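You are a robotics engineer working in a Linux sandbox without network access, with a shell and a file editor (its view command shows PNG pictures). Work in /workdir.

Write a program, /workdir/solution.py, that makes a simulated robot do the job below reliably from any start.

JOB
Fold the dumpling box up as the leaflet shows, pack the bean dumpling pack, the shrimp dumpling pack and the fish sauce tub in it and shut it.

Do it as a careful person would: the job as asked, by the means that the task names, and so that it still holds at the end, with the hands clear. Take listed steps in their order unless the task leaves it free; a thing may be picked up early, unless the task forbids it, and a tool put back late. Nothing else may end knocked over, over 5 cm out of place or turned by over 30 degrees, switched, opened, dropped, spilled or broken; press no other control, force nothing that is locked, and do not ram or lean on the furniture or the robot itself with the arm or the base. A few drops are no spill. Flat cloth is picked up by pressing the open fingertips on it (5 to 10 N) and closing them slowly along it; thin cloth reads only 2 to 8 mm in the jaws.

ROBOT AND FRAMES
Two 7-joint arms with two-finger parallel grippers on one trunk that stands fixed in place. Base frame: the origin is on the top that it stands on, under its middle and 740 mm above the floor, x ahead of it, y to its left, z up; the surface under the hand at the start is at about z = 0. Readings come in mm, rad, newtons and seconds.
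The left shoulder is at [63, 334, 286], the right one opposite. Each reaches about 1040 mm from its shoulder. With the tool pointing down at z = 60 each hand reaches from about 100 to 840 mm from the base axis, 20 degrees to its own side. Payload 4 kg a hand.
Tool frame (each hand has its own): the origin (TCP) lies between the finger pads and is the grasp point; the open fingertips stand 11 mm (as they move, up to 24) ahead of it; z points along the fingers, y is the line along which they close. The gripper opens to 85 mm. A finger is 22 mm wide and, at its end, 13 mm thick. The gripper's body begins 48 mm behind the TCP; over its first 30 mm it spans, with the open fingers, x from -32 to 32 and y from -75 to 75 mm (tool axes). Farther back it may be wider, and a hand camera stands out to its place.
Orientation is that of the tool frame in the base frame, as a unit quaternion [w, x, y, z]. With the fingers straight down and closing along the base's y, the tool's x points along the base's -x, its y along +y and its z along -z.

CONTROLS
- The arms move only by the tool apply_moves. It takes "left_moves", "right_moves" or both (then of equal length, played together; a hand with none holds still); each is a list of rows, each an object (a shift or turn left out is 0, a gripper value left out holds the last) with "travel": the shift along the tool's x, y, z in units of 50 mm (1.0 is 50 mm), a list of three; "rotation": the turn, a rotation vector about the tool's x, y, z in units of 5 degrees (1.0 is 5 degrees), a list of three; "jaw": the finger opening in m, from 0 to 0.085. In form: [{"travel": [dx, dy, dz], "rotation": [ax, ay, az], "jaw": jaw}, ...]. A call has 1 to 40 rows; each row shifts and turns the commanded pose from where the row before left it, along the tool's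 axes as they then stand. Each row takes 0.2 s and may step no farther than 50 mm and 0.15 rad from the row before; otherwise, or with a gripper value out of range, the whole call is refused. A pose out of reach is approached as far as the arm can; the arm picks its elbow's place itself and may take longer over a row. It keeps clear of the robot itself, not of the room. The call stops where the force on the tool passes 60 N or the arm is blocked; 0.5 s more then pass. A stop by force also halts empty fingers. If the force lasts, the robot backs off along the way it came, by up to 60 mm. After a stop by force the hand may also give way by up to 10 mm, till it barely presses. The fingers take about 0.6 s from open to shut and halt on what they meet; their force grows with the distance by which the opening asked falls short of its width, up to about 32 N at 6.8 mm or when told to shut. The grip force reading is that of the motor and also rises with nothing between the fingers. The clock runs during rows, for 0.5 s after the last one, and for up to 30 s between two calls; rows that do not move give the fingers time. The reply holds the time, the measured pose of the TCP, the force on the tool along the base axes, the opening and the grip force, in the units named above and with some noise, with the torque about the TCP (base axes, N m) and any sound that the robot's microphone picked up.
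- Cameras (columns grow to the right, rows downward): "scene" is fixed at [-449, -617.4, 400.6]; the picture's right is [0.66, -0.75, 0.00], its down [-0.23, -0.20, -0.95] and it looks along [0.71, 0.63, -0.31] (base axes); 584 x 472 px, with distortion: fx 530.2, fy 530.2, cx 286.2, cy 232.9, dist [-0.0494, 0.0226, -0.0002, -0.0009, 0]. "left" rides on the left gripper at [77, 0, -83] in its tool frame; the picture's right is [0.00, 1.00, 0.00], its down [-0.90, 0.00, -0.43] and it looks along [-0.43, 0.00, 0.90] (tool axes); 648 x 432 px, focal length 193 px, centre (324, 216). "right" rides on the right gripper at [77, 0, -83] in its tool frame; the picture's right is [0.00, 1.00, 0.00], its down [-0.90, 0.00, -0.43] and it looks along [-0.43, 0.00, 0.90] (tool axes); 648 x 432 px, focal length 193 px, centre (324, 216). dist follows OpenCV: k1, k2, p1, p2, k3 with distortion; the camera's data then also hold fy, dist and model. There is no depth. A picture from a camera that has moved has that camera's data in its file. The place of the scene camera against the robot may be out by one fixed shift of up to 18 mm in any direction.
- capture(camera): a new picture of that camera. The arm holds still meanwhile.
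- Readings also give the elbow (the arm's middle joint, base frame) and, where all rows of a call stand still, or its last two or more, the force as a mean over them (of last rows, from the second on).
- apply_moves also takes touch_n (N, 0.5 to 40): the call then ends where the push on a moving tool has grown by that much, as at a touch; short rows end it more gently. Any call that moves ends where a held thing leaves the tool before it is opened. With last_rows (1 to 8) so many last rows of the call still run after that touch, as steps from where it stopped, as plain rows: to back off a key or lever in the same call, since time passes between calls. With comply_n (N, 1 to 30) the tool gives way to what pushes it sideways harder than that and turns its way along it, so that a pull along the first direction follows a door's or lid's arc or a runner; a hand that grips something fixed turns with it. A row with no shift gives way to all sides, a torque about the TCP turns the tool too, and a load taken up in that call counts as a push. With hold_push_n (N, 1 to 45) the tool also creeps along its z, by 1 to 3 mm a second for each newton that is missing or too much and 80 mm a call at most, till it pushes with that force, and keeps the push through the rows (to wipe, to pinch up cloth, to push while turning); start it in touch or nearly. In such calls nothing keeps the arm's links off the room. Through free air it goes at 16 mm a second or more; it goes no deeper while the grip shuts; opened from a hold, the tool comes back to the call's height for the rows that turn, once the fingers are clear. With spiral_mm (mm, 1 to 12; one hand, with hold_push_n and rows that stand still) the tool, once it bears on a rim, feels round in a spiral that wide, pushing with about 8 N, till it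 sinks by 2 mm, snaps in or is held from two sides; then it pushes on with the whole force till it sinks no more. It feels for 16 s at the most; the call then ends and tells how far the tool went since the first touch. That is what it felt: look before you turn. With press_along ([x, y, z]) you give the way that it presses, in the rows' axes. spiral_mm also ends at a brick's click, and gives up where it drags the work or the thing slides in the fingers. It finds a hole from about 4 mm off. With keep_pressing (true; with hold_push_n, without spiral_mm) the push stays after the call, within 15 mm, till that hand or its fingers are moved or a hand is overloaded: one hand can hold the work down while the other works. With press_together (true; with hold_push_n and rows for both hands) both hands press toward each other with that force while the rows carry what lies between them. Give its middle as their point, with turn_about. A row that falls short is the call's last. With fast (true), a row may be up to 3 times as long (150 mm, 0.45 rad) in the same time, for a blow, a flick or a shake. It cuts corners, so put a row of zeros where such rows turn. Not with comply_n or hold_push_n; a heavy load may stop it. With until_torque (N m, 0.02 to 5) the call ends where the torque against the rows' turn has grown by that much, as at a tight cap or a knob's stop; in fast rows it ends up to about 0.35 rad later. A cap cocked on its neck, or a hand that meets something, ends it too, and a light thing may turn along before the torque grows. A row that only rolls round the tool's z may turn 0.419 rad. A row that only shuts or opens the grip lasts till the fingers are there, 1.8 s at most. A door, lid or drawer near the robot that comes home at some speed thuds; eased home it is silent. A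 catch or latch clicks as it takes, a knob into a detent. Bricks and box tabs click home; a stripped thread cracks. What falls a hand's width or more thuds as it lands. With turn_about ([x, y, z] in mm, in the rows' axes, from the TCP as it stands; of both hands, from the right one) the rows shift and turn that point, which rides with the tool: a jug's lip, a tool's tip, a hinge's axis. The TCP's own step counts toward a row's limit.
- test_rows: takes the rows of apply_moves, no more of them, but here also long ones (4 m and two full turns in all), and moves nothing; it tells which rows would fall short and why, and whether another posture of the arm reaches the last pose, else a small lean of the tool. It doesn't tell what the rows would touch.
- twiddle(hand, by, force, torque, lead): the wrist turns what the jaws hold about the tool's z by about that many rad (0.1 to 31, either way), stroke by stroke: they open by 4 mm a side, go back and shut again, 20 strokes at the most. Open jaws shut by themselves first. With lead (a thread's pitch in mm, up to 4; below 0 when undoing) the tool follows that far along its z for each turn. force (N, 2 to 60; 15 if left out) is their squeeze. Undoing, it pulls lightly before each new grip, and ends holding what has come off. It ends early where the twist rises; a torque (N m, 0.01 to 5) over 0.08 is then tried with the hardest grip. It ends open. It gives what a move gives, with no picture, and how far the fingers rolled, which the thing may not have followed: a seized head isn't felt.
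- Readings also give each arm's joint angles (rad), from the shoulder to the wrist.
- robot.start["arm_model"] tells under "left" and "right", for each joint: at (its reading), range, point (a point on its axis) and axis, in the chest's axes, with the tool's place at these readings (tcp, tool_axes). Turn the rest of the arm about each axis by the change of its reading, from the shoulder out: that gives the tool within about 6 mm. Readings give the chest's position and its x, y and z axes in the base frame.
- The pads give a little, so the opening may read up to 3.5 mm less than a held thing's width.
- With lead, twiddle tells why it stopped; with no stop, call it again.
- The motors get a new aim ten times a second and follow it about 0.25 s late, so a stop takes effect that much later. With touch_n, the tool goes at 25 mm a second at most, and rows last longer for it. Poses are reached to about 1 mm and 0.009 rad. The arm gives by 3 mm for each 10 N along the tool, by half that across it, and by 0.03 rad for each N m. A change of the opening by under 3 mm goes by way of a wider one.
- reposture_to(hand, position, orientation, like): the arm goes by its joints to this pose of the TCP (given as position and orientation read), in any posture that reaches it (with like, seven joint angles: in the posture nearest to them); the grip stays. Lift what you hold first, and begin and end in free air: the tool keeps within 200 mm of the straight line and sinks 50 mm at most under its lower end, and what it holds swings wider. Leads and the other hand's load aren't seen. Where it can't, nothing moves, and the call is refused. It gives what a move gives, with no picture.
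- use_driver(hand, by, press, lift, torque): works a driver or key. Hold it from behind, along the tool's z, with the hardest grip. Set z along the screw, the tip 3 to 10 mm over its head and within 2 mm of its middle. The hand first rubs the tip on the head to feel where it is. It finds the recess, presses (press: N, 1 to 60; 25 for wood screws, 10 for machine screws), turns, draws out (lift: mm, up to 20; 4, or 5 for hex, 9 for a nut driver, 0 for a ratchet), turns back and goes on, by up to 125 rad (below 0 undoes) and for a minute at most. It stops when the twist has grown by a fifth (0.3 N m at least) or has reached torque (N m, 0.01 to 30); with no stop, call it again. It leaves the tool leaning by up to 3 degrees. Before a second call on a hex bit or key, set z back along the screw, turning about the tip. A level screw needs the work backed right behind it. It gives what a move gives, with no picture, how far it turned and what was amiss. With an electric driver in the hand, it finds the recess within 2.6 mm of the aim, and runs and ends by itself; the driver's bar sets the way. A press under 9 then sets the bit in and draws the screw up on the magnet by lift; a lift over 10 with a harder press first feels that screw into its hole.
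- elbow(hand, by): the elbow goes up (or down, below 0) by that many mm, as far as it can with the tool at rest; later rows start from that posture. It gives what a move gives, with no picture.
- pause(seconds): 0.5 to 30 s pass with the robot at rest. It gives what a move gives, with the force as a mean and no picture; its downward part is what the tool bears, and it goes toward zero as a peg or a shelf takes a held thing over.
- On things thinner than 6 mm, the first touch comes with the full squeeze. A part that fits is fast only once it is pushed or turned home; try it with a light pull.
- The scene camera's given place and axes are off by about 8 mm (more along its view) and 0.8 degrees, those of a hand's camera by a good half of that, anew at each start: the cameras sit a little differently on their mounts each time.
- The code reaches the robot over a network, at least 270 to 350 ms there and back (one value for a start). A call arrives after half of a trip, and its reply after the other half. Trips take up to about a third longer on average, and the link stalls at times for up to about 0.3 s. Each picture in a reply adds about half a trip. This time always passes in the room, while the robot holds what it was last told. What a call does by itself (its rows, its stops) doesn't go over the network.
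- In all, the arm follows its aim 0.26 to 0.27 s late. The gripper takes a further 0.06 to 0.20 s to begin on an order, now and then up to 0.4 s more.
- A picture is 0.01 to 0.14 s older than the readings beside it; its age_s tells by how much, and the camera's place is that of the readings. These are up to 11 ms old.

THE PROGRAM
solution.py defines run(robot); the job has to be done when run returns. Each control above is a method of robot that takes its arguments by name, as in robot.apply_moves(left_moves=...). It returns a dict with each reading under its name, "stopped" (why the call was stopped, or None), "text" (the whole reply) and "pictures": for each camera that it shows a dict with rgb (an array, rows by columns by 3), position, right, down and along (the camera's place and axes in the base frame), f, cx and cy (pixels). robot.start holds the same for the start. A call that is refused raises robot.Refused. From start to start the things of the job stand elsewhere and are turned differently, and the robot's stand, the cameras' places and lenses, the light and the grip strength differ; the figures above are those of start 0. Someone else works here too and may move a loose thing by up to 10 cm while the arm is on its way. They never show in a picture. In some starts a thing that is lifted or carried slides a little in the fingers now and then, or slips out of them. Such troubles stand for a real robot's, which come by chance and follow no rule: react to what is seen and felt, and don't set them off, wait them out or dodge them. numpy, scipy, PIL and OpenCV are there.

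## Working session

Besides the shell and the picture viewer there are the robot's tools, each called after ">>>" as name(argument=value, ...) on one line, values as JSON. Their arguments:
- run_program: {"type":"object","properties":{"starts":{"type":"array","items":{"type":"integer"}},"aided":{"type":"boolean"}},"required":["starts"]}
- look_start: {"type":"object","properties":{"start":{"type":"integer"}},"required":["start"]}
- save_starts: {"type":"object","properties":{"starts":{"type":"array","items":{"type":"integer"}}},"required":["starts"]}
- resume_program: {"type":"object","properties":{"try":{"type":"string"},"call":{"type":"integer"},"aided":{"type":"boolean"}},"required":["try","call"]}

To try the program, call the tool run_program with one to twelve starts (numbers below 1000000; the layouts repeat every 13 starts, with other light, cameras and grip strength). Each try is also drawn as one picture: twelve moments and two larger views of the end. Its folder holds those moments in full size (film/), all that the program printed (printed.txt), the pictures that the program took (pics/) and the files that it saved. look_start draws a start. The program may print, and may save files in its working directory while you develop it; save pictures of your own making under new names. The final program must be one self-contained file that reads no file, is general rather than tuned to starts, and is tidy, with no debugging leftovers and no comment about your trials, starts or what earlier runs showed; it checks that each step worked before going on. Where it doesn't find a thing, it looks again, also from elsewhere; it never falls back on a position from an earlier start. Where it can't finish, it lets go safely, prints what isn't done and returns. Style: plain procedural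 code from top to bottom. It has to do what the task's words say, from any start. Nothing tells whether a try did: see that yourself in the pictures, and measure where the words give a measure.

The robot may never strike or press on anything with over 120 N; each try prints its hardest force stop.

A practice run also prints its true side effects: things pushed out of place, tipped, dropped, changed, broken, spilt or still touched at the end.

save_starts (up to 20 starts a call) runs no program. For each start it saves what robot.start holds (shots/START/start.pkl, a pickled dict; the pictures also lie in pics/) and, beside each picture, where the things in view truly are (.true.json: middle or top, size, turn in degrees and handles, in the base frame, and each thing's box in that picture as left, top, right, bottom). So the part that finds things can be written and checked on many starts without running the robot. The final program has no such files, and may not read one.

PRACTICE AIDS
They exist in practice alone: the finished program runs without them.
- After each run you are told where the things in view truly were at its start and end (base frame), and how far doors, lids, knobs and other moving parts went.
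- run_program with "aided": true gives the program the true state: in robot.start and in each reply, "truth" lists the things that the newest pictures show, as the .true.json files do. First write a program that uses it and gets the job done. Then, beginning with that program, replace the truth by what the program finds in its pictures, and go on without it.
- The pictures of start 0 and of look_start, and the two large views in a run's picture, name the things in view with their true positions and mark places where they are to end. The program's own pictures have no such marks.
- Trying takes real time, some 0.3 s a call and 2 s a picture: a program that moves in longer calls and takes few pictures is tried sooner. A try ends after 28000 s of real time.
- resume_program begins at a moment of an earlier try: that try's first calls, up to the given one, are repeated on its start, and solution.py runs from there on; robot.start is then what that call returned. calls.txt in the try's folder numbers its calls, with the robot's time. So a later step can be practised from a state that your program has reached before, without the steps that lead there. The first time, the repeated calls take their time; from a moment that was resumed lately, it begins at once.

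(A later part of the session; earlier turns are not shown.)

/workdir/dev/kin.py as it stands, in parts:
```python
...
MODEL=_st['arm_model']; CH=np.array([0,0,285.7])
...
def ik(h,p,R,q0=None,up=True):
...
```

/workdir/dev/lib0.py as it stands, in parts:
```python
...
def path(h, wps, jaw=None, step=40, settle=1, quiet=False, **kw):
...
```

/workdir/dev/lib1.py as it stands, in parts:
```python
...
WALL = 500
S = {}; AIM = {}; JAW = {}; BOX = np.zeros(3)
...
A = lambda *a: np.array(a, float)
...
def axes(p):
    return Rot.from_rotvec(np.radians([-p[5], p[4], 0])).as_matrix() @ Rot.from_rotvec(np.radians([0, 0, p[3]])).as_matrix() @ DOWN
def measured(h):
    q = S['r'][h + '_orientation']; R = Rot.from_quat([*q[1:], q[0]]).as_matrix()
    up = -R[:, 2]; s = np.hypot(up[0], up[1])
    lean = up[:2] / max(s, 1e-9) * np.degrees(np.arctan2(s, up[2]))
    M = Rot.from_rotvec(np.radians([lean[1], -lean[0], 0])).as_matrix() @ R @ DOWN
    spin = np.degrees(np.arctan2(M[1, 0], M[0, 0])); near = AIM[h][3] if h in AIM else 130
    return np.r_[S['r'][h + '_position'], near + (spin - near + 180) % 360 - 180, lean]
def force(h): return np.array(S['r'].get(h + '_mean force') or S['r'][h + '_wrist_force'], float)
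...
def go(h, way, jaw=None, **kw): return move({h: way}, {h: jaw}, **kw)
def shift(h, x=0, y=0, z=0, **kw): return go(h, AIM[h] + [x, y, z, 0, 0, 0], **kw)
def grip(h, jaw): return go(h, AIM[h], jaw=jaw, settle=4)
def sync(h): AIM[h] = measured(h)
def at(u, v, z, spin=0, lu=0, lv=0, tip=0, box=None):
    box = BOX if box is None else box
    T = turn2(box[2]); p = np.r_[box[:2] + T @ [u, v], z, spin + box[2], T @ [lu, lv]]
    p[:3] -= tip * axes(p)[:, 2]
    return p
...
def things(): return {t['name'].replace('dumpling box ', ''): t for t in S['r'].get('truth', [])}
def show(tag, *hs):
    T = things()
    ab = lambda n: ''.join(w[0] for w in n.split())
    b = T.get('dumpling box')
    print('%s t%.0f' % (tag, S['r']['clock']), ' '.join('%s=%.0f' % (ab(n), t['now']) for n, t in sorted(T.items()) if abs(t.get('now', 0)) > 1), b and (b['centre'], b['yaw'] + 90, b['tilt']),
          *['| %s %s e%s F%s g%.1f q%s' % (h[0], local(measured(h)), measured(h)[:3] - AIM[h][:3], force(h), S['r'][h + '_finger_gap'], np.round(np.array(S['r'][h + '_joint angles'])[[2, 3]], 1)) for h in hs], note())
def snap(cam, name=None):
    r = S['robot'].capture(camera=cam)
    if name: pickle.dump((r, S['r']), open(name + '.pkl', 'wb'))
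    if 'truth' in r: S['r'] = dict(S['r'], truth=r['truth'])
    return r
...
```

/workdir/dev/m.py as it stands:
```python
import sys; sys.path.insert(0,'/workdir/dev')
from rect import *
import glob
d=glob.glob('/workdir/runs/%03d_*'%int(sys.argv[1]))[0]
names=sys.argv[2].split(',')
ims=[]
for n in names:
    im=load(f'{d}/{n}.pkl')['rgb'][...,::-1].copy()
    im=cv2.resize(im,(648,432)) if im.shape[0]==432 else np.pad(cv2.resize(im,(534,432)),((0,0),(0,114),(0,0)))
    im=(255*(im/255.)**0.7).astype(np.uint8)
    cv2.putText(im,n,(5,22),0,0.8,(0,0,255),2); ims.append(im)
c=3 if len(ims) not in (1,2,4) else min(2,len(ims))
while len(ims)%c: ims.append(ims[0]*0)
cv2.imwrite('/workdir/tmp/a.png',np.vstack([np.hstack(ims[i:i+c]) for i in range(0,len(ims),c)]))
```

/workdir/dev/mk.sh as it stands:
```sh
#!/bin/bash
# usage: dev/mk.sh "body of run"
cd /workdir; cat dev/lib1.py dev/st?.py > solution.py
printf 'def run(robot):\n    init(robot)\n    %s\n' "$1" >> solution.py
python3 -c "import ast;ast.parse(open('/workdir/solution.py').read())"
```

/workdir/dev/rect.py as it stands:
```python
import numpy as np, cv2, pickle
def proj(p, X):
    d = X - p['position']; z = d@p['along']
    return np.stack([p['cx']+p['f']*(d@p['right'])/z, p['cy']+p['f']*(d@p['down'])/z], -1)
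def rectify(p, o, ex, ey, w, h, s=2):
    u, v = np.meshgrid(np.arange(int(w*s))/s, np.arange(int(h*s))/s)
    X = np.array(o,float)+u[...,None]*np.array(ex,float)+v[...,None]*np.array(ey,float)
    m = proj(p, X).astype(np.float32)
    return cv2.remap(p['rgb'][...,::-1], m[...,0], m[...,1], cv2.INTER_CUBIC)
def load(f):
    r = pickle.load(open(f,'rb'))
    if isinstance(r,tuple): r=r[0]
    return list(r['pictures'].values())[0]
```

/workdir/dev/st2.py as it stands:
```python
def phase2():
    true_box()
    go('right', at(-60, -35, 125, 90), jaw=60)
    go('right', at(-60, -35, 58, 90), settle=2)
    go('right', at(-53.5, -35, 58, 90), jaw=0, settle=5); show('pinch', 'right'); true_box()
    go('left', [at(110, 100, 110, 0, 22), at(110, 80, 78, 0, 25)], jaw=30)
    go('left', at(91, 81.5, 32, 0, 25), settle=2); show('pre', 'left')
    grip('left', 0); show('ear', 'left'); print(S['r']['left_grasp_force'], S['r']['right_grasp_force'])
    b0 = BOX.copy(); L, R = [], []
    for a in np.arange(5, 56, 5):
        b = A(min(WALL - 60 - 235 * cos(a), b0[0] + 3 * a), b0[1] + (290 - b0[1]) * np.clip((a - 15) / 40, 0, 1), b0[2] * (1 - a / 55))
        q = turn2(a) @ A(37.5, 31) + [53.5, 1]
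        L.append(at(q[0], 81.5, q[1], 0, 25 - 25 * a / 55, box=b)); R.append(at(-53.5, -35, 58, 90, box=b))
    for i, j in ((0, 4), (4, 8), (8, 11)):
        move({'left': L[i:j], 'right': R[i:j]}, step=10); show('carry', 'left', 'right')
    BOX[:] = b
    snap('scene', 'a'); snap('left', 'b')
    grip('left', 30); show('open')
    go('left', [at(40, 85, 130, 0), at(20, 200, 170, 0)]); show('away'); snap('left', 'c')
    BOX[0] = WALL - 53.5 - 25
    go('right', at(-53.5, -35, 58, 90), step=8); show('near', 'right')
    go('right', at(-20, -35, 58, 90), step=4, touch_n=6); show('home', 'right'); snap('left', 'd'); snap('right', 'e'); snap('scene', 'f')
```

>>> resume_program(try="015_start0", call=55, aided=true)

```text
start 0: the program ran to its end; ended at 177 s after 17 calls; force stops 0; side effects: order box front is still touched; picture: runs/017_start0/film.png
truly, at the start (base frame, mm): dumpling box middle [168.0, 161.0, 1.0], turned -90.0 degrees; bean dumpling pack middle [183.0, -280.0, 9.0], turned 75.0 degrees; dumpling box inside top [172.0, 161.0, 2.0], turned -90.0 degrees; shrimp dumpling pack middle [122.0, -185.0, 9.0], turned 179.0 degrees; fish sauce tub middle [15.0, -201.0, 9.0], turned -102.0 degrees; dumpling box right lid wing middle [342.0, 58.0, 1.0], turned to 0.0 degrees (shut 90.0, open 0.0); leaflet middle [394.0, -228.0, 133.0], turned -89.0 degrees; dumpling box right back ear middle [254.0, 54.0, 1.0], turned to 0.0 degrees (shut 90.0, open 0.0); dumpling box lid middle [341.0, 161.0, 1.0], turned to -0.0 degrees (shut 90.0, open 0.0); dumpling box tuck flap middle [425.0, 162.0, 1.0], turned to -0.0 degrees (shut 90.0, open 0.0); dumpling box back wall middle [255.0, 161.0, 1.0], turned to -0.0 degrees (shut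 90.0, open 0.0); dumpling box right outer wall middle [168.0, 41.0, 1.0], turned to -0.0 degrees (shut 90.0, open 0.0); dumpling box right wall top middle [168.0, 4.0, 1.0], turned to 0.0 degrees (shut 90.0, open 0.0); dumpling box right inner wall middle [168.0, -31.0, 1.0], turned to 0.0 degrees (shut 90.0, open 0.0); dumpling box left lid wing middle [342.0, 264.0, 1.0], turned to 0.0 degrees (shut 90.0, open 0.0); dumpling box left back ear middle [253.0, 268.0, 1.0], turned to 0.0 degrees (shut 90.0, open 0.0)
truly, at the end (base frame, mm): dumpling box middle [399.0, 286.0, 33.0], turned -90.0 degrees; dumpling box inside top [402.0, 286.0, 36.0], turned -90.0 degrees; shrimp dumpling pack middle [122.0, -185.0, 9.0], turned 179.0 degrees; fish sauce tub middle [15.0, -201.0, 9.0], turned -102.0 degrees; dumpling box front wall middle [356.0, 286.0, 34.0], turned to 126.9 degrees (shut 90.0, open 0.0); dumpling box right front ear middle [356.0, 179.0, 33.0], turned to -0.6 degrees (shut 90.0, open 0.0); dumpling box right back ear middle [420.0, 205.0, 99.0], turned to 96.9 degrees (shut 90.0, open 0.0); dumpling box right outer wall middle [399.0, 166.0, 33.0], turned to 0.7 degrees (shut 90.0, open 0.0); dumpling box back wall middle [444.0, 286.0, 99.0], turned to 49.7 degrees (shut 90.0, open 0.0); dumpling box right wall top middle [399.0, 129.0, 34.0], turned to -0.0 degrees (shut 90.0, open 0.0); dumpling box left back ear middle [420.0, 369.0, 99.0], turned to 89.1 degrees (shut 90.0, open 0.0); dumpling box left front ear middle [354.0, 393.0, 33.0], turned to -5.1 degrees (shut 90.0, open 0.0); dumpling box left lid wing middle [442.0, 389.0, 186.0], turned to 0.2 degrees (shut 90.0, open 0.0); dumpling box left inner wall middle [398.0, 478.0, 34.0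], turned to -0.0 degrees (shut 90.0, open 0.0); dumpling box lid middle [442.0, 286.0, 185.0], turned to 7.7 degrees (shut 90.0, open 0.0); dumpling box left wall top middle [399.0, 442.0, 33.0], turned to -0.0 degrees (shut 90.0, open 0.0)
truly, parts that move: dumpling box right lid wing turns from 90 (shut) to 0 (open) degrees: 0 at the start, 0 to 0.2 on the way, 0.2 at the end; dumpling box right back ear turns from 90 (shut) to 0 (open) degrees: 0 at the start, 0 to 97.1 on the way, 96.9 at the end; dumpling box lid turns from 90 (shut) to 0 (open) degrees: -0 at the start, -2.2 to 16.7 on the way, 7.7 at the end; dumpling box tuck flap turns from 90 (shut) to 0 (open) degrees: -0 at the start, -0 to -0 on the way, -0 at the end; dumpling box back wall turns from 90 (shut) to 0 (open) degrees: -0 at the start, -0 to 49.8 on the way, 49.7 at the end; dumpling box right outer wall turns from 90 (shut) to 0 (open) degrees: -0 at the start, -0 to 0.7 on the way, 0.7 at the end; dumpling box right wall top turns from 90 (shut) to 0 (open) degrees: 0 at the start, 0 to 0 on the way, -0 at the end; dumpling box right inner wall turns from 90 (shut) to 0 (open) degrees: 0 at the start, 0 to 0 on the way, -0 at the end
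pinch t151 fw=90 lbe=96 lfe=-5 rbe=97 ([178.0, 160.0, 1.0], 1.0, 0) | r [-52.9 -36.7  58.1] e[ 0.6 -1.7  0.1] F[0.3 0.1 1.8] g1.9 q[-0.9  1.8] 
pre t156 fw=90 lbe=96 lfe=-5 ([177.0, 160.0, 1.0], 1.0, 0) | l [92.6 81.5 33.1] e[1.6 0.  1.1] F[-0.  -0.3 -0.6] g29.8 q[-0.4  2.2] 
ear t158 fw=90 lbe=90 lfe=-5 ([177.0, 159.0, 1.0], 1.0, 0) | l [92.8 81.9 33.2] e[1.8 0.4 1.2] F[ 0.8  1.6 -0.1] g1.9 q[-0.4  2.2] 
25.3 25.4
carry t161 bw=7 fw=94 lbe=90 lfe=-5 l=-2 rbe=97 ([213.0, 173.0, 3.0], 1.0, 2) | l [122.9  95.8  43.5] e[ 2.8 -0.7  0.5] F[ 5.3 -0.6  0. ] g1.9 q[-0.4  2.2] | r [-16.8 -22.6  58. ] e[-4.5 -3.6  0. ] F[-9.2 -1.4  2. ] g1.9 q[-0.9  1.7] 
carry t164 bw=16 fw=95 lbe=90 lfe=-5 l=17 rbe=97 ([250.0, 237.0, 4.0], 2.0, 3) | l [152.7 160.7  50.5] e[6.  0.3 1.6] F[7.8 0.3 0.8] g2.7 q[-0.3  2.3] | r [22.8 39.9 58.1] e[-6.5 -5.7  0.1] F[-11.2  -1.7   1.6] g1.9 q[-0.9  1.4] 
carry t167 bw=24 fw=96 lbe=90 lfe=-5 l=2 rbe=97 ([290.0, 286.0, 3.0], 2.0, 3) | l [187.3 209.1  52.5] e[6.8 0.8 3. ] F[10.1  2.3  0.2] g2.7 q[-0.4  2.3] | r [64.3 87.9 58. ] e[-10.9  -6.    0. ] F[-14.8  -5.9   6.3] g2.6 q[-0.9  1.1] 
open t170 bw=25 fw=93 lbe=89 lfe=-5 l=13 rbe=97 ([305.0, 286.0, 3.0], 0.0, 3) 
away t172 bw=25 fw=93 lbe=89 lfe=-5 rbe=97 ([305.0, 286.0, 3.0], 0.0, 3) 
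SHORT {'right': array([368., 255.,  58.,  90.,   0.,   0.])} ['right hand out of reach, approached as far as the arm can: row 14 (row 14: joint 7 at its end (1 is at the shoulder); short by 5.0 mm and 0.0 rad)']
```

```bash
cd /workdir && python3 - <<'EOF'
import sys; sys.path.insert(0,'dev')
from kin import *
np.set_printoptions(precision=2,suppress=True)
for h in MODEL: print(h,MODEL[h]['range'])
r=pickle.load(open('runs/017_start0/short.pkl','rb'))[1]
print(r['text'])
exec(open('dev/lib1.py').read())
np.set_printoptions(precision=2,suppress=True)
for h,p in (('right',A(368,255,58,90,0,0)),('right',A(390,255,58,90,0,0)),('right',A(390,255,58,270,0,0)),('right',A(390,255,58,0,0,0)),('right',A(120,125,58,90,0,0)),('left',A(390,355,58,90,0,0)),('left',A(390,355,58,0,0,0))):
    q,e,pts=ik(h,p[:3],axes(p)); print(h,p,q,'%.0e'%e,pts[3].round())
EOF
python3 dev/m.py 17 a,short
```

```text
left [[-3.05433, 3.05433], [-2.19911, 2.19911], [-3.05433, 3.05433], [0.03491, 2.53073], [-3.05433, 3.05433], [-2.04204, 2.04204], [-3.05433, 3.05433]]
right [[-3.05433, 3.05433], [-2.19911, 2.19911], [-3.05433, 3.05433], [0.03491, 2.53073], [-3.05433, 3.05433], [-2.04204, 2.04204], [-3.05433, 3.05433]]
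clock: 176.4
left_position: [325.7, 490.5, 170.6]
left_orientation: [0.001, -0.001, 1.0, 0.001]
left_wrist_force: [0.0, 0.2, -0.3]
left_wrist_torque: [-0.02, 0.03, 0.01]
left_finger_gap: 30.0
left_grasp_force: 0.0
left_joint angles: [-1.473, 0.49, -1.253, 2.112, 0.585, 0.949, 3.033]
left_elbow: [70.6, 520.4, 659.7]
right_position: [356.3, 250.1, 58.0]
right_orientation: [0.0, -0.707, 0.707, 0.0]
right_wrist_force: [-0.3, -0.8, 0.7]
right_wrist_torque: [0.13, -0.02, 0.03]
right_finger_gap: 2.0
right_grasp_force: 26.4
right_joint angles: [0.735, 1.527, -1.74, 0.916, 1.641, 1.733, 3.063]
right_elbow: [379.5, -59.3, 313.1]
right hand out of reach, approached as far as the arm can: row 14 (row 14: joint 7 at its end (1 is at the shoulder); short by 5.0 mm and 0.0 rad)
right joints allow a turn about the tool's z of: [6.109, 0.0]
chest position: [-0.1, -0.2, 285.6]
chest axes: [[1.0, 0.0, 0.0], [0.0, 1.0, 0.0], [0.0, 0.0, 1.0]]
right [368. 255.  58.  90.   0.   0.] [1.08 1.07 0.   0.88 0.   1.18 3.63] 4e-08 [238.  -5. 486.]
right [390. 255.  58.  90.   0.   0.] [1.06 1.11 0.   0.81 0.   1.22 3.66] 1e-07 [250.  -5. 474.]
right [390. 255.  58. 270.   0.   0.] [1.06 1.11 0.   0.81 0.   1.22 0.52] 1e-06 [250.  -5. 475.]
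right [390. 255.  58.   0.   0.   0.] [1.06 1.11 0.   0.81 0.   1.22 2.09] 3e-07 [250.  -5. 474.]
right [120. 125.  58.  90.   0.   0.] [ 1.44  0.68 -0.    1.79  0.    0.67  3.28] 8e-08 [101. -69. 614.]
left [390. 355.  58.  90.   0.   0.] [-0.08  0.5  -0.    2.22 -0.    0.42  1.65] 5e-07 [262. 352. 654.]
left [390. 355.  58.   0.   0.   0.] [-0.08  0.5  -0.    2.22 -0.    0.42  3.22] 2e-08 [262. 351. 654.]
```

View /workdir/tmp/a.png

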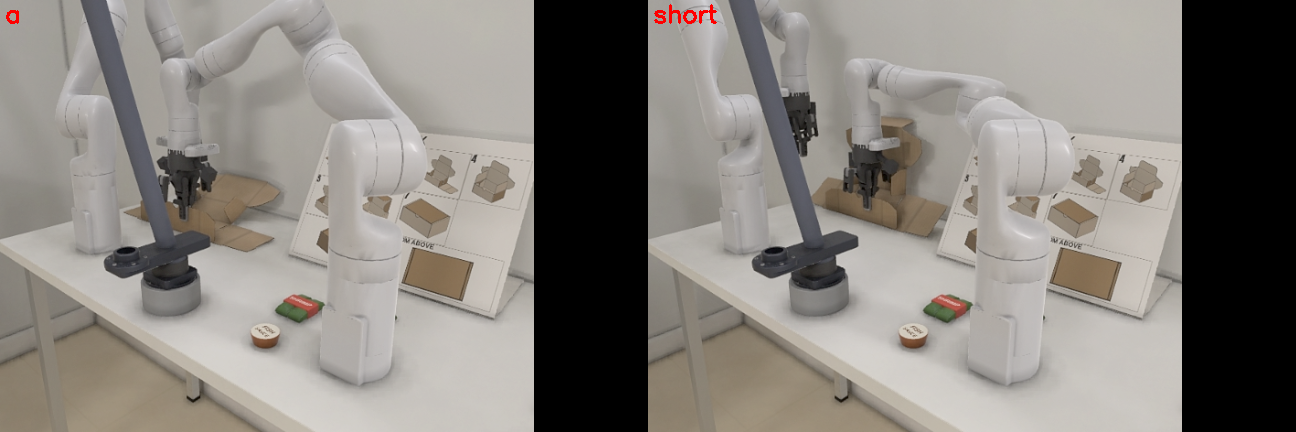

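```bash
cd /workdir
python3 - <<'EOF'
s=open('dev/lib1.py').read()
s=s.replace("""    spin = np.degrees(np.arctan2(M[1, 0], M[0, 0])); near = AIM[h][3] if h in AIM else 130
""","""    spin = np.degrees(np.arctan2(M[1, 0], M[0, 0])); q = np.degrees(S['r'][h + '_joint angles'])
    near = AIM[h][3] if h in AIM else (180 - q[6] - q[0] - q[2] if h == 'left' else q[6] + q[0] + q[2] - 180)
""").replace("def sync(h)","""def elbow_up(h):
    if abs(S['r'][h + '_joint angles'][2]) > 0.3: S['r'] = S['robot'].elbow(hand=h, by=300)
def sync(h)""").replace("[[2, 3]]","[[2, 3, 6]]")
open('dev/lib1.py','w').write(s)
s=open('dev/st2.py').read()
s=s.replace(", 90)",", -270)").replace(", 90, box",", -270, box")
s=s.replace("    go('right', at(-60, -35, 125","    go('right', at(-20, -120, 170, -90)); elbow_up('right'); show('elb', 'right')\n    go('right', at(-60, -35, 125")
s=s.replace("grip('left', 0)","grip('left', 0.6)").replace("    snap('scene', 'a'); snap('left', 'b')\n","")
s=s[:s.index("    go('left', [at(40, 85, 130")]+'''    go('left', [at(50, 85, 120, 0), at(40, 150, 150, 90, 0, 10)]); elbow_up('left'); show('away', 'left')
    BOX[0] = WALL - 53.5 - 12
    go('right', at(-53.5, -35, 58, -270), step=8); show('near', 'right')
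    go('left', at(-5, 115, 110, 90, -5, 15), jaw=0); snap('left', 'c')
    go('left', at(-5, 110, 20, 90, -5, 15), step=4, touch_n=5); show('down', 'left')
    shift('left', z=4)
    go('right', at(-30, -35, 58, -270), step=2, touch_n=8); show('home', 'right')
    shift('left', z=90); show('free', 'right'); snap('left', 'd'); snap('right', 'e'); snap('scene', 'f')
'''
open('dev/st2.py','w').write(s)
EOF
dev/mk.sh "snap('right'); print(AIM); phase2()"
```

```text
(no output)
```

>>> resume_program(try="015_start0", call=55, aided=true)

```text
start 0: the program ran to its end; ended at 202 s after 25 calls; force stops 0; side effects: order box front is still touched; order box lid is still touched; picture: runs/018_start0/film.png
truly, at the start (base frame, mm): dumpling box middle [168.0, 161.0, 1.0], turned -90.0 degrees; bean dumpling pack middle [183.0, -280.0, 9.0], turned 75.0 degrees; dumpling box inside top [172.0, 161.0, 2.0], turned -90.0 degrees; shrimp dumpling pack middle [122.0, -185.0, 9.0], turned 179.0 degrees; fish sauce tub middle [15.0, -201.0, 9.0], turned -102.0 degrees; dumpling box right lid wing middle [342.0, 58.0, 1.0], turned to 0.0 degrees (shut 90.0, open 0.0); leaflet middle [394.0, -228.0, 133.0], turned -89.0 degrees; dumpling box right back ear middle [254.0, 54.0, 1.0], turned to 0.0 degrees (shut 90.0, open 0.0); dumpling box lid middle [341.0, 161.0, 1.0], turned to -0.0 degrees (shut 90.0, open 0.0); dumpling box tuck flap middle [425.0, 162.0, 1.0], turned to -0.0 degrees (shut 90.0, open 0.0); dumpling box back wall middle [255.0, 161.0, 1.0], turned to -0.0 degrees (shut 90.0, open 0.0); dumpling box right outer wall middle [168.0, 41.0, 1.0], turned to -0.0 degrees (shut 90.0, open 0.0); dumpling box right wall top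 middle [168.0, 4.0, 1.0], turned to 0.0 degrees (shut 90.0, open 0.0); dumpling box right inner wall middle [168.0, -31.0, 1.0], turned to 0.0 degrees (shut 90.0, open 0.0); dumpling box left lid wing middle [342.0, 264.0, 1.0], turned to 0.0 degrees (shut 90.0, open 0.0); dumpling box left back ear middle [253.0, 268.0, 1.0], turned to 0.0 degrees (shut 90.0, open 0.0)
truly, at the end (base frame, mm): dumpling box middle [440.0, 290.0, 42.0], turned -90.0 degrees; dumpling box inside top [442.0, 290.0, 46.0], turned -90.0 degrees; shrimp dumpling pack middle [122.0, -185.0, 9.0], turned 179.0 degrees; fish sauce tub middle [15.0, -201.0, 9.0], turned -102.0 degrees; dumpling box front wall middle [405.0, 290.0, 34.0], turned to 139.3 degrees (shut 90.0, open 0.0); dumpling box left lid wing middle [464.0, 393.0, 204.0], turned to -10.9 degrees (shut 90.0, open 0.0); dumpling box left back ear middle [448.0, 373.0, 113.0], turned to 91.4 degrees (shut 90.0, open 0.0); dumpling box right front ear middle [404.0, 183.0, 33.0], turned to -2.3 degrees (shut 90.0, open 0.0); dumpling box right back ear middle [448.0, 210.0, 114.0], turned to 96.9 degrees (shut 90.0, open 0.0); dumpling box right outer wall middle [440.0, 170.0, 42.0], turned to 0.8 degrees (shut 90.0, open 0.0); dumpling box back wall middle [471.0, 290.0, 117.0], turned to 44.2 degrees (shut 90.0, open 0.0); dumpling box left outer wall middle [440.0, 410.0, 42.0], turned to 1.0 degrees (shut 90.0, open 0.0); dumpling box right wall top middle [439.0, 134.0, 43.0], turned to -0.0 degrees (shut 90.0, open 0.0); dumpling box lid middle [459.0, 290.0, 203.0], turned to 5.3 degrees (shut 90.0, open 0.0); dumpling box left wall top middle [439.0, 446.0, 43.0], turned to -0.0 degrees (shut 90.0, open 0.0); dumpling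 box left front ear middle [403.0, 397.0, 33.0], turned to -5.7 degrees (shut 90.0, open 0.0)
truly, parts that move: dumpling box right lid wing turns from 90 (shut) to 0 (open) degrees: 0 at the start, 0 to 0.2 on the way, 0.2 at the end; dumpling box right back ear turns from 90 (shut) to 0 (open) degrees: 0 at the start, 0 to 97.1 on the way, 96.9 at the end; dumpling box lid turns from 90 (shut) to 0 (open) degrees: -0 at the start, -2.1 to 16 on the way, 5.3 at the end; dumpling box tuck flap turns from 90 (shut) to 0 (open) degrees: -0 at the start, -0 to -0 on the way, -0 at the end; dumpling box back wall turns from 90 (shut) to 0 (open) degrees: -0 at the start, -0 to 56.7 on the way, 44.2 at the end; dumpling box right outer wall turns from 90 (shut) to 0 (open) degrees: -0 at the start, -0 to 1.2 on the way, 0.8 at the end; dumpling box right wall top turns from 90 (shut) to 0 (open) degrees: 0 at the start, 0 to 0 on the way, -0 at the end; dumpling box right inner wall turns from 90 (shut) to 0 (open) degrees: 0 at the start, 0 to 0 on the way, -0 at the end
n: row 1']
pinch t161 fw=90 lbe=97 lfe=-5 rbe=97 ([179.0, 160.0, 1.0], 1.0, 0) | r [-51.3 -39.8  57.7] e[ 2.3 -4.8 -0.3] F[0.3 0.2 1.2] g2.2 q[ 0.4  1.8 -2.6] 
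pre t167 fw=90 lbe=97 lfe=-5 ([179.0, 160.0, 1.0], 1.0, 0) | l [90.3 80.1 30.6] e[-0.7 -1.4 -1.4] F[ 0.   0.2 -0.7] g29.9 q[-0.4  2.2  2.6] 
ear t169 fw=90 lbe=90 lfe=-5 ([179.0, 158.0, 1.0], 1.0, 0) | l [90.1 81.4 30.2] e[-0.9 -0.1 -1.8] F[0.8 2.1 0. ] g1.8 q[-0.4  2.2  2.6] 
25.7 25.7
carry t171 bw=5 fw=96 lbe=90 lfe=-5 l=-2 rbe=97 ([213.0, 175.0, 5.0], 0.0, 4) | l [121.   96.2  43.8] e[ 1.9 -0.3  0.8] F[ 3.  -0.4 -0.2] g1.8 q[-0.4  2.2  2.6] | r [-17.8 -23.7  57.8] e[-4.5 -4.7 -0.2] F[-9.4 -4.7  3.7] g2.2 q[ 0.4  1.7 -2.5] 
carry t174 bw=13 fw=98 lbe=90 lfe=-5 l=16 rbe=97 ([250.0, 240.0, 6.0], 1.0, 6) | l [151.  161.4  50.9] e[5.3 1.  2. ] F[6.7 3.7 1.4] g1.8 q[-0.3  2.3  2.7] | r [20.7 40.  57.7] e[-7.6 -5.6 -0.3] F[-9.8 -5.4  4.5] g2.2 q[ 0.4  1.4 -2.5] 
carry t177 bw=22 fw=98 lbe=90 lfe=-5 l=2 rbe=97 ([291.0, 289.0, 5.0], 1.0, 4) | l [186.9 210.6  52. ] e[7.4 2.3 2.5] F[10.1  5.5  0.7] g1.8 q[-0.4  2.3  2.7] | r [64.4 88.  57.6] e[-9.8 -5.9 -0.4] F[-15.1  -8.8   9.7] g2.6 q[ 0.4  1.2 -2.5] 
open t179 bw=23 fw=95 lbe=91 lfe=-5 l=12 rbe=97 ([305.0, 290.0, 5.0], 0.0, 5) 
away t184 bw=23 fw=96 lbe=91 lfe=-5 rbe=97 ([305.0, 290.0, 6.0], 0.0, 5) | l [ 38.3 149.5 150.7] e[-1.7 -0.5  0.7] F[-0.2  0.5 -0.9] g30.1 q[-0.4  2.1  2. ] ['left hand out of reach, approached as far as the arm can: row 1']
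near t189 bw=28 fw=143 lbe=91 lfe=-6 low=1 rbe=97 rfe=-6 row=1 ([415.0, 290.0, 43.0], 0.0, 53) | r [-51.5 -39.3  57.2] e[ 2.  -4.3 -0.8] F[-1.7  0.9  2. ] g1.8 q[ 0.4  0.9 -2.4] 
down t194 bw=52 fw=129 lbe=91 lfe=-6 llw=-23 rbe=97 rfe=-2 ([425.0, 289.0, 35.0], 0.0, 39) | l [ -5.5 112.9  73.4] e[0. 0. 0.] F[-2.7  0.8  0. ] g0.2 q[-0.5  2.1  2. ] ["stopped in row 12 (left hand): the force on the tool changed by as much as was asked; the commanded pose now lies on the row's line, as far along as the tool go"]
home t199 bw=57 fw=133 lbe=91 lfe=-6 llw=-25 rbe=97 rfe=-1 ([445.0, 290.0, 38.0], 0.0, 44) | r [-29.2 -39.   57.2] e[0. 0. 0.] F[-2.7 -1.3 -0.2] g1.8 q[ 0.4  0.8 -2.4] ["stopped in row 13 (right hand): the force on the tool changed by as much as was asked; the commanded pose now lies on the row's line, as far along as the tool g"]
free t201 bw=44 fw=139 lbe=91 lfe=-6 llw=-11 l=5 rbe=97 rfe=-2 ([440.0, 290.0, 42.0], 0.0, 51) | r [-29.5 -39.   57.1] e[-0.3  0.  -0.1] F[-0.9 -1.1  1.3] g1.8 q[ 0.4  0.8 -2.4]
```

```bash
cd /workdir && python3 dev/m.py 18 c,d,e,f
```

```text
(no output)
```

View /workdir/tmp/a.png

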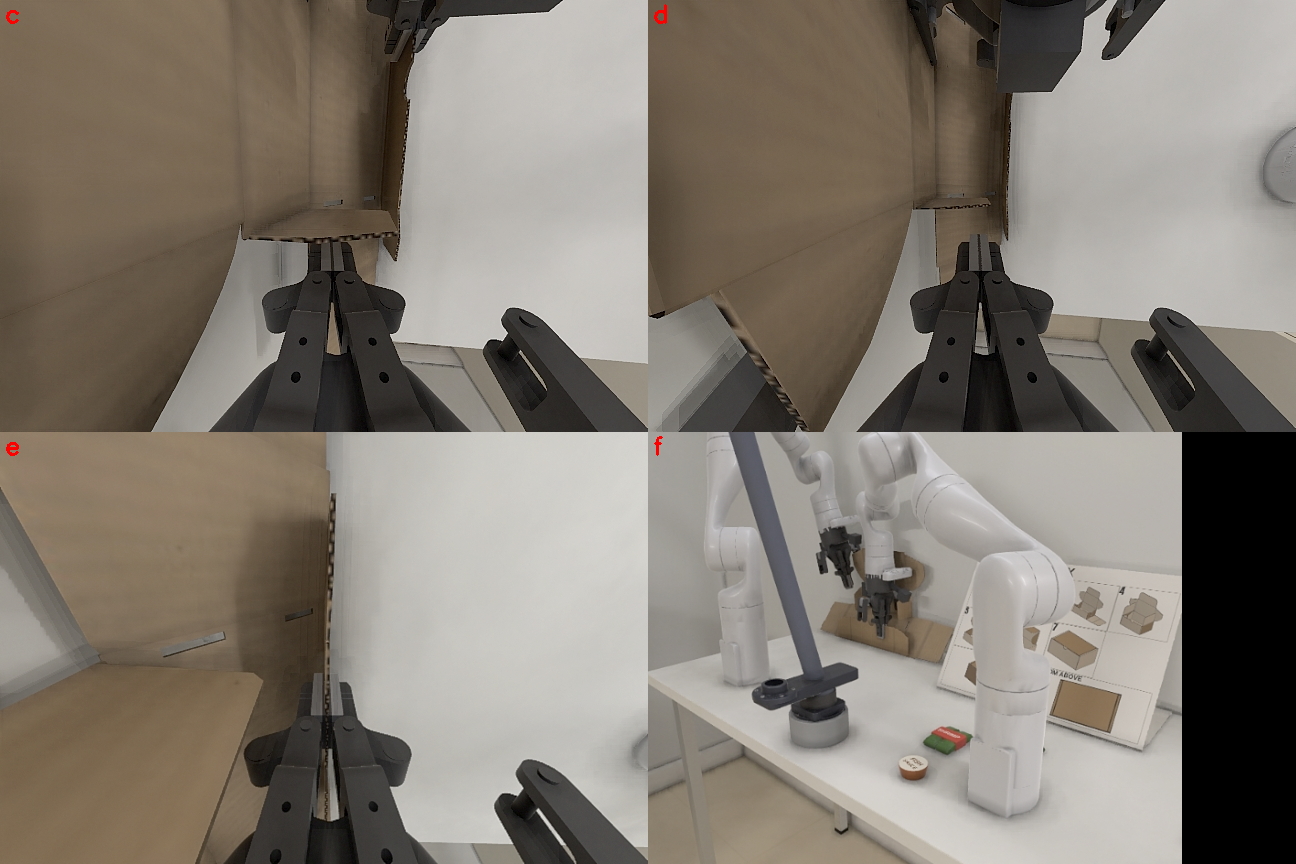

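```bash
cd /workdir && cat > dev/st9.py <<'EOF'

def test():
    snap('scene'); show('0', 'right')
    go('left', A(300, 470, 200, 90, 0, 0)); show('lgone')
    for i in range(7):
        shift('right', x=-20, step=10, settle=3); show('back', 'right')
        print([(n, t['centre']) for n, t in things().items() if n in ('tuck flap', 'lid')])
        if i in (0, 3): snap('left', 'p%d' % i)
EOF
dev/mk.sh "test()"; tail -1 runs/018_start0/calls.txt
```

```text
80 202.0 s capture
```

>>> resume_program(try="018_start0", call=80, aided=true)

```text
start 0: the program ran to its end; ended at 220 s after 11 calls; force stops 0; side effects: order box front is still touched; picture: runs/019_start0/film.png
truly, at the start (base frame, mm): dumpling box middle [168.0, 161.0, 1.0], turned -90.0 degrees; bean dumpling pack middle [183.0, -280.0, 9.0], turned 75.0 degrees; dumpling box inside top [172.0, 161.0, 2.0], turned -90.0 degrees; shrimp dumpling pack middle [122.0, -185.0, 9.0], turned 179.0 degrees; fish sauce tub middle [15.0, -201.0, 9.0], turned -102.0 degrees; dumpling box right lid wing middle [342.0, 58.0, 1.0], turned to 0.0 degrees (shut 90.0, open 0.0); leaflet middle [394.0, -228.0, 133.0], turned -89.0 degrees; dumpling box right back ear middle [254.0, 54.0, 1.0], turned to 0.0 degrees (shut 90.0, open 0.0); dumpling box lid middle [341.0, 161.0, 1.0], turned to -0.0 degrees (shut 90.0, open 0.0); dumpling box tuck flap middle [425.0, 162.0, 1.0], turned to -0.0 degrees (shut 90.0, open 0.0); dumpling box back wall middle [255.0, 161.0, 1.0], turned to -0.0 degrees (shut 90.0, open 0.0); dumpling box right outer wall middle [168.0, 41.0, 1.0], turned to -0.0 degrees (shut 90.0, open 0.0); dumpling box right wall top middle [168.0, 4.0, 1.0], turned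 to 0.0 degrees (shut 90.0, open 0.0); dumpling box right inner wall middle [168.0, -31.0, 1.0], turned to 0.0 degrees (shut 90.0, open 0.0); dumpling box left lid wing middle [342.0, 264.0, 1.0], turned to 0.0 degrees (shut 90.0, open 0.0); dumpling box left back ear middle [253.0, 268.0, 1.0], turned to 0.0 degrees (shut 90.0, open 0.0)
truly, at the end (base frame, mm): dumpling box middle [308.0, 289.0, 1.0], turned -90.0 degrees; dumpling box inside top [312.0, 289.0, 2.0], turned -90.0 degrees; shrimp dumpling pack middle [122.0, -185.0, 9.0], turned 179.0 degrees; fish sauce tub middle [15.0, -201.0, 9.0], turned -102.0 degrees; dumpling box front wall middle [255.0, 289.0, 35.0], turned to 90.0 degrees (shut 90.0, open 0.0); dumpling box right front ear middle [254.0, 182.0, 33.0], turned to -1.5 degrees (shut 90.0, open 0.0); dumpling box right outer wall middle [308.0, 169.0, 1.0], turned to 0.4 degrees (shut 90.0, open 0.0); dumpling box right back ear middle [367.0, 209.0, 41.0], turned to 96.9 degrees (shut 90.0, open 0.0); dumpling box back wall middle [385.0, 289.0, 25.0], turned to 45.7 degrees (shut 90.0, open 0.0); dumpling box right wall top middle [308.0, 133.0, 2.0], turned to -0.0 degrees (shut 90.0, open 0.0); dumpling box left front ear middle [252.0, 396.0, 33.0], turned to -5.6 degrees (shut 90.0, open 0.0); dumpling box left back ear middle [367.0, 373.0, 41.0], turned to 90.3 degrees (shut 90.0, open 0.0); dumpling box right inner wall middle [308.0, 97.0, 2.0], turned to -0.0 degrees (shut 90.0, open 0.0); dumpling box left outer wall middle [308.0, 409.0, 1.0], turned to 0.1 degrees (shut 90.0, open 0.0); dumpling box left lid wing middle [438.0, 392.0, 94.0], turned to 0.2 degrees (shut 90.0, open 0.0); dumpling box lid middle [437.0, 289.0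, 94.0], turned to 11.3 degrees (shut 90.0, open 0.0)
truly, parts that move: dumpling box right lid wing turns from 90 (shut) to 0 (open) degrees: 0 at the start, 0 to 0.2 on the way, 0.2 at the end; dumpling box right back ear turns from 90 (shut) to 0 (open) degrees: 0 at the start, 0 to 97.1 on the way, 96.9 at the end; dumpling box lid turns from 90 (shut) to 0 (open) degrees: -0 at the start, -1 to 28.1 on the way, 11.3 at the end; dumpling box tuck flap turns from 90 (shut) to 0 (open) degrees: -0 at the start, -0 to 1.1 on the way, 1.1 at the end; dumpling box back wall turns from 90 (shut) to 0 (open) degrees: -0 at the start, -0.1 to 89.1 on the way, 45.7 at the end; dumpling box right outer wall turns from 90 (shut) to 0 (open) degrees: -0 at the start, -0 to 1 on the way, 0.4 at the end; dumpling box right wall top turns from 90 (shut) to 0 (open) degrees: 0 at the start, 0 to 0 on the way, -0 at the end; dumpling box right inner wall turns from 90 (shut) to 0 (open) degrees: 0 at the start, 0 to 0 on the way, -0 at the end
0 t203 bw=89 fw=92 lbe=90 lfe=-6 l=11 rbe=97 rfe=-2 ([446.0, 289.0, 2.0], 0.0, 1) | r [392.4 250.4  57.8] e[0. 0. 0.] F[-3.6 -1.7  1.1] g2.1 q[ 0.4  0.8 -2.4] ['taken']
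lgone t205 bw=89 fw=92 lbe=90 lfe=-6 l=11 rbe=97 rfe=-2 tf=1 ([446.0, 290.0, 2.0], 0.0, 1) 
back t207 bw=74 fw=92 lbe=90 lfe=-6 l=13 rbe=97 rfe=-2 ([426.0, 290.0, 3.0], 0.0, 2) | r [372.6 250.9  58. ] e[0.2 0.5 0.2] F[-0.3 -0.2  0.4] g2.1 q[ 0.4  0.9 -2.4] 
[('lid', [497.0, 290.0, 122.0])]
back t210 bw=70 fw=90 lbe=90 lfe=-6 l=14 rbe=97 rfe=-2 ([406.0, 290.0, 1.0], 0.0, 0) | r [352.6 250.9  57.9] e[0.2 0.5 0.1] F[-0.1 -0.2  2.1] g2.1 q[ 0.4  1.  -2.5] 
[('lid', [488.0, 290.0, 117.0])]
back t211 bw=66 fw=90 lbe=90 lfe=-6 l=14 rbe=97 rfe=-2 ([387.0, 289.0, 1.0], 0.0, 0) | r [333.5 250.1  58. ] e[ 1.1 -0.3  0.2] F[ 0.2 -0.   2.5] g2.1 q[ 0.4  1.  -2.5] 
[('lid', [479.0, 289.0, 114.0])]
back t213 bw=60 fw=90 lbe=90 lfe=-6 l=14 rbe=97 rfe=-2 ([367.0, 289.0, 1.0], 0.0, 0) | r [313.8 250.7  58. ] e[1.4 0.3 0.2] F[ 0.8 -0.1  4.1] g2.1 q[ 0.4  1.1 -2.5] 
[('lid', [469.0, 289.0, 111.0])]
back t216 bw=56 fw=90 lbe=90 lfe=-6 l=13 rbe=97 rfe=-2 ([348.0, 289.0, 1.0], 0.0, 0) | r [294. 250.  58.] e[ 1.6 -0.4  0.2] F[ 0.9 -0.2  3.4] g2.1 q[ 0.4  1.1 -2.5] 
[('lid', [458.0, 289.0, 106.0])]
back t218 bw=51 fw=90 lbe=90 lfe=-6 l=12 rbe=97 rfe=-2 ([327.0, 289.0, 1.0], 0.0, 0) | r [273.8 249.9  57.8] e[ 1.4 -0.5  0. ] F[ 0.4 -0.1  3.1] g2.1 q[ 0.4  1.1 -2.5] 
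[('lid', [448.0, 289.0, 100.0])]
back t219 bw=46 fw=90 lbe=90 lfe=-6 l=11 rbe=97 rfe=-2 ([308.0, 289.0, 1.0], 0.0, 0) | r [254.7 250.4  57.8] e[2.3 0.  0. ] F[ 1.1 -0.5  4.8] g2.1 q[ 0.4  1.2 -2.6] 
[('lid', [438.0, 289.0, 94.0])]
```

```bash
cd /workdir && ls runs/018_start0/film runs/019_start0/film | tr '\n' ' '; python3 - <<'EOF'
import cv2,glob,numpy as np
f=sorted(glob.glob('runs/018_start0/film/*.png'))
ims=[cv2.imread(x) for x in f]
print([i.shape for i in ims][-4:])
EOF
sed -n 54,80p runs/018_start0/calls.txt | tr '\n' ';'; echo; sed -n 54,80p runs/019_start0/calls.txt | tr '\n' ';'
```

```text
runs/018_start0/film: 00_144s.png 01_144s.png 02_144s.png 03_158s.png 04_167s.png 05_177s.png 06_177s.png 07_189s.png 08_199s.png 09_202s.png 10_202s.png 11_202s.png  runs/019_start0/film: 00_144s.png 01_152s.png 02_161s.png 03_161s.png 04_171s.png 05_183s.png 06_196s.png 07_203s.png 08_203s.png 09_203s.png 10_216s.png 11_220s.png [(400, 640, 3), (400, 640, 3), (400, 640, 3), (400, 640, 3)]
54 147.2 s capture;55 144.5 s capture;56 145.0 s capture;57 150.8 s apply_moves;58 152.0 s elbow;59 157.7 s apply_moves;60 159.3 s apply_moves;61 161.4 s apply_moves;62 165.0 s apply_moves;63 166.7 s apply_moves;64 168.9 s apply_moves;65 171.4 s apply_moves;66 174.3 s apply_moves;67 177.1 s apply_moves;68 179.2 s apply_moves;69 183.1 s apply_moves;70 184.2 s elbow;71 188.7 s apply_moves;72 190.3 s apply_moves;73 190.7 s capture;74 194.1 s apply_moves;75 195.3 s apply_moves;76 199.0 s apply_moves;77 200.7 s apply_moves;78 201.0 s capture;79 201.5 s capture;80 202.0 s capture;
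54 147.2 s capture;55 144.5 s capture;56 145.0 s capture;57 150.8 s apply_moves;58 152.0 s elbow;59 157.7 s apply_moves;60 159.1 s apply_moves;61 161.2 s apply_moves;62 164.8 s apply_moves;63 166.5 s apply_moves;64 168.6 s apply_moves;65 171.1 s apply_moves;66 173.9 s apply_moves;67 176.8 s apply_moves;68 178.7 s apply_moves;69 182.6 s apply_moves;70 183.7 s elbow;71 188.2 s apply_moves;72 189.7 s apply_moves;73 190.0 s capture;74 195.6 s apply_moves;75 196.9 s apply_moves;76 199.8 s apply_moves;77 201.3 s apply_moves;78 201.6 s capture;79 202.1 s capture;80 202.6 s capture;
```

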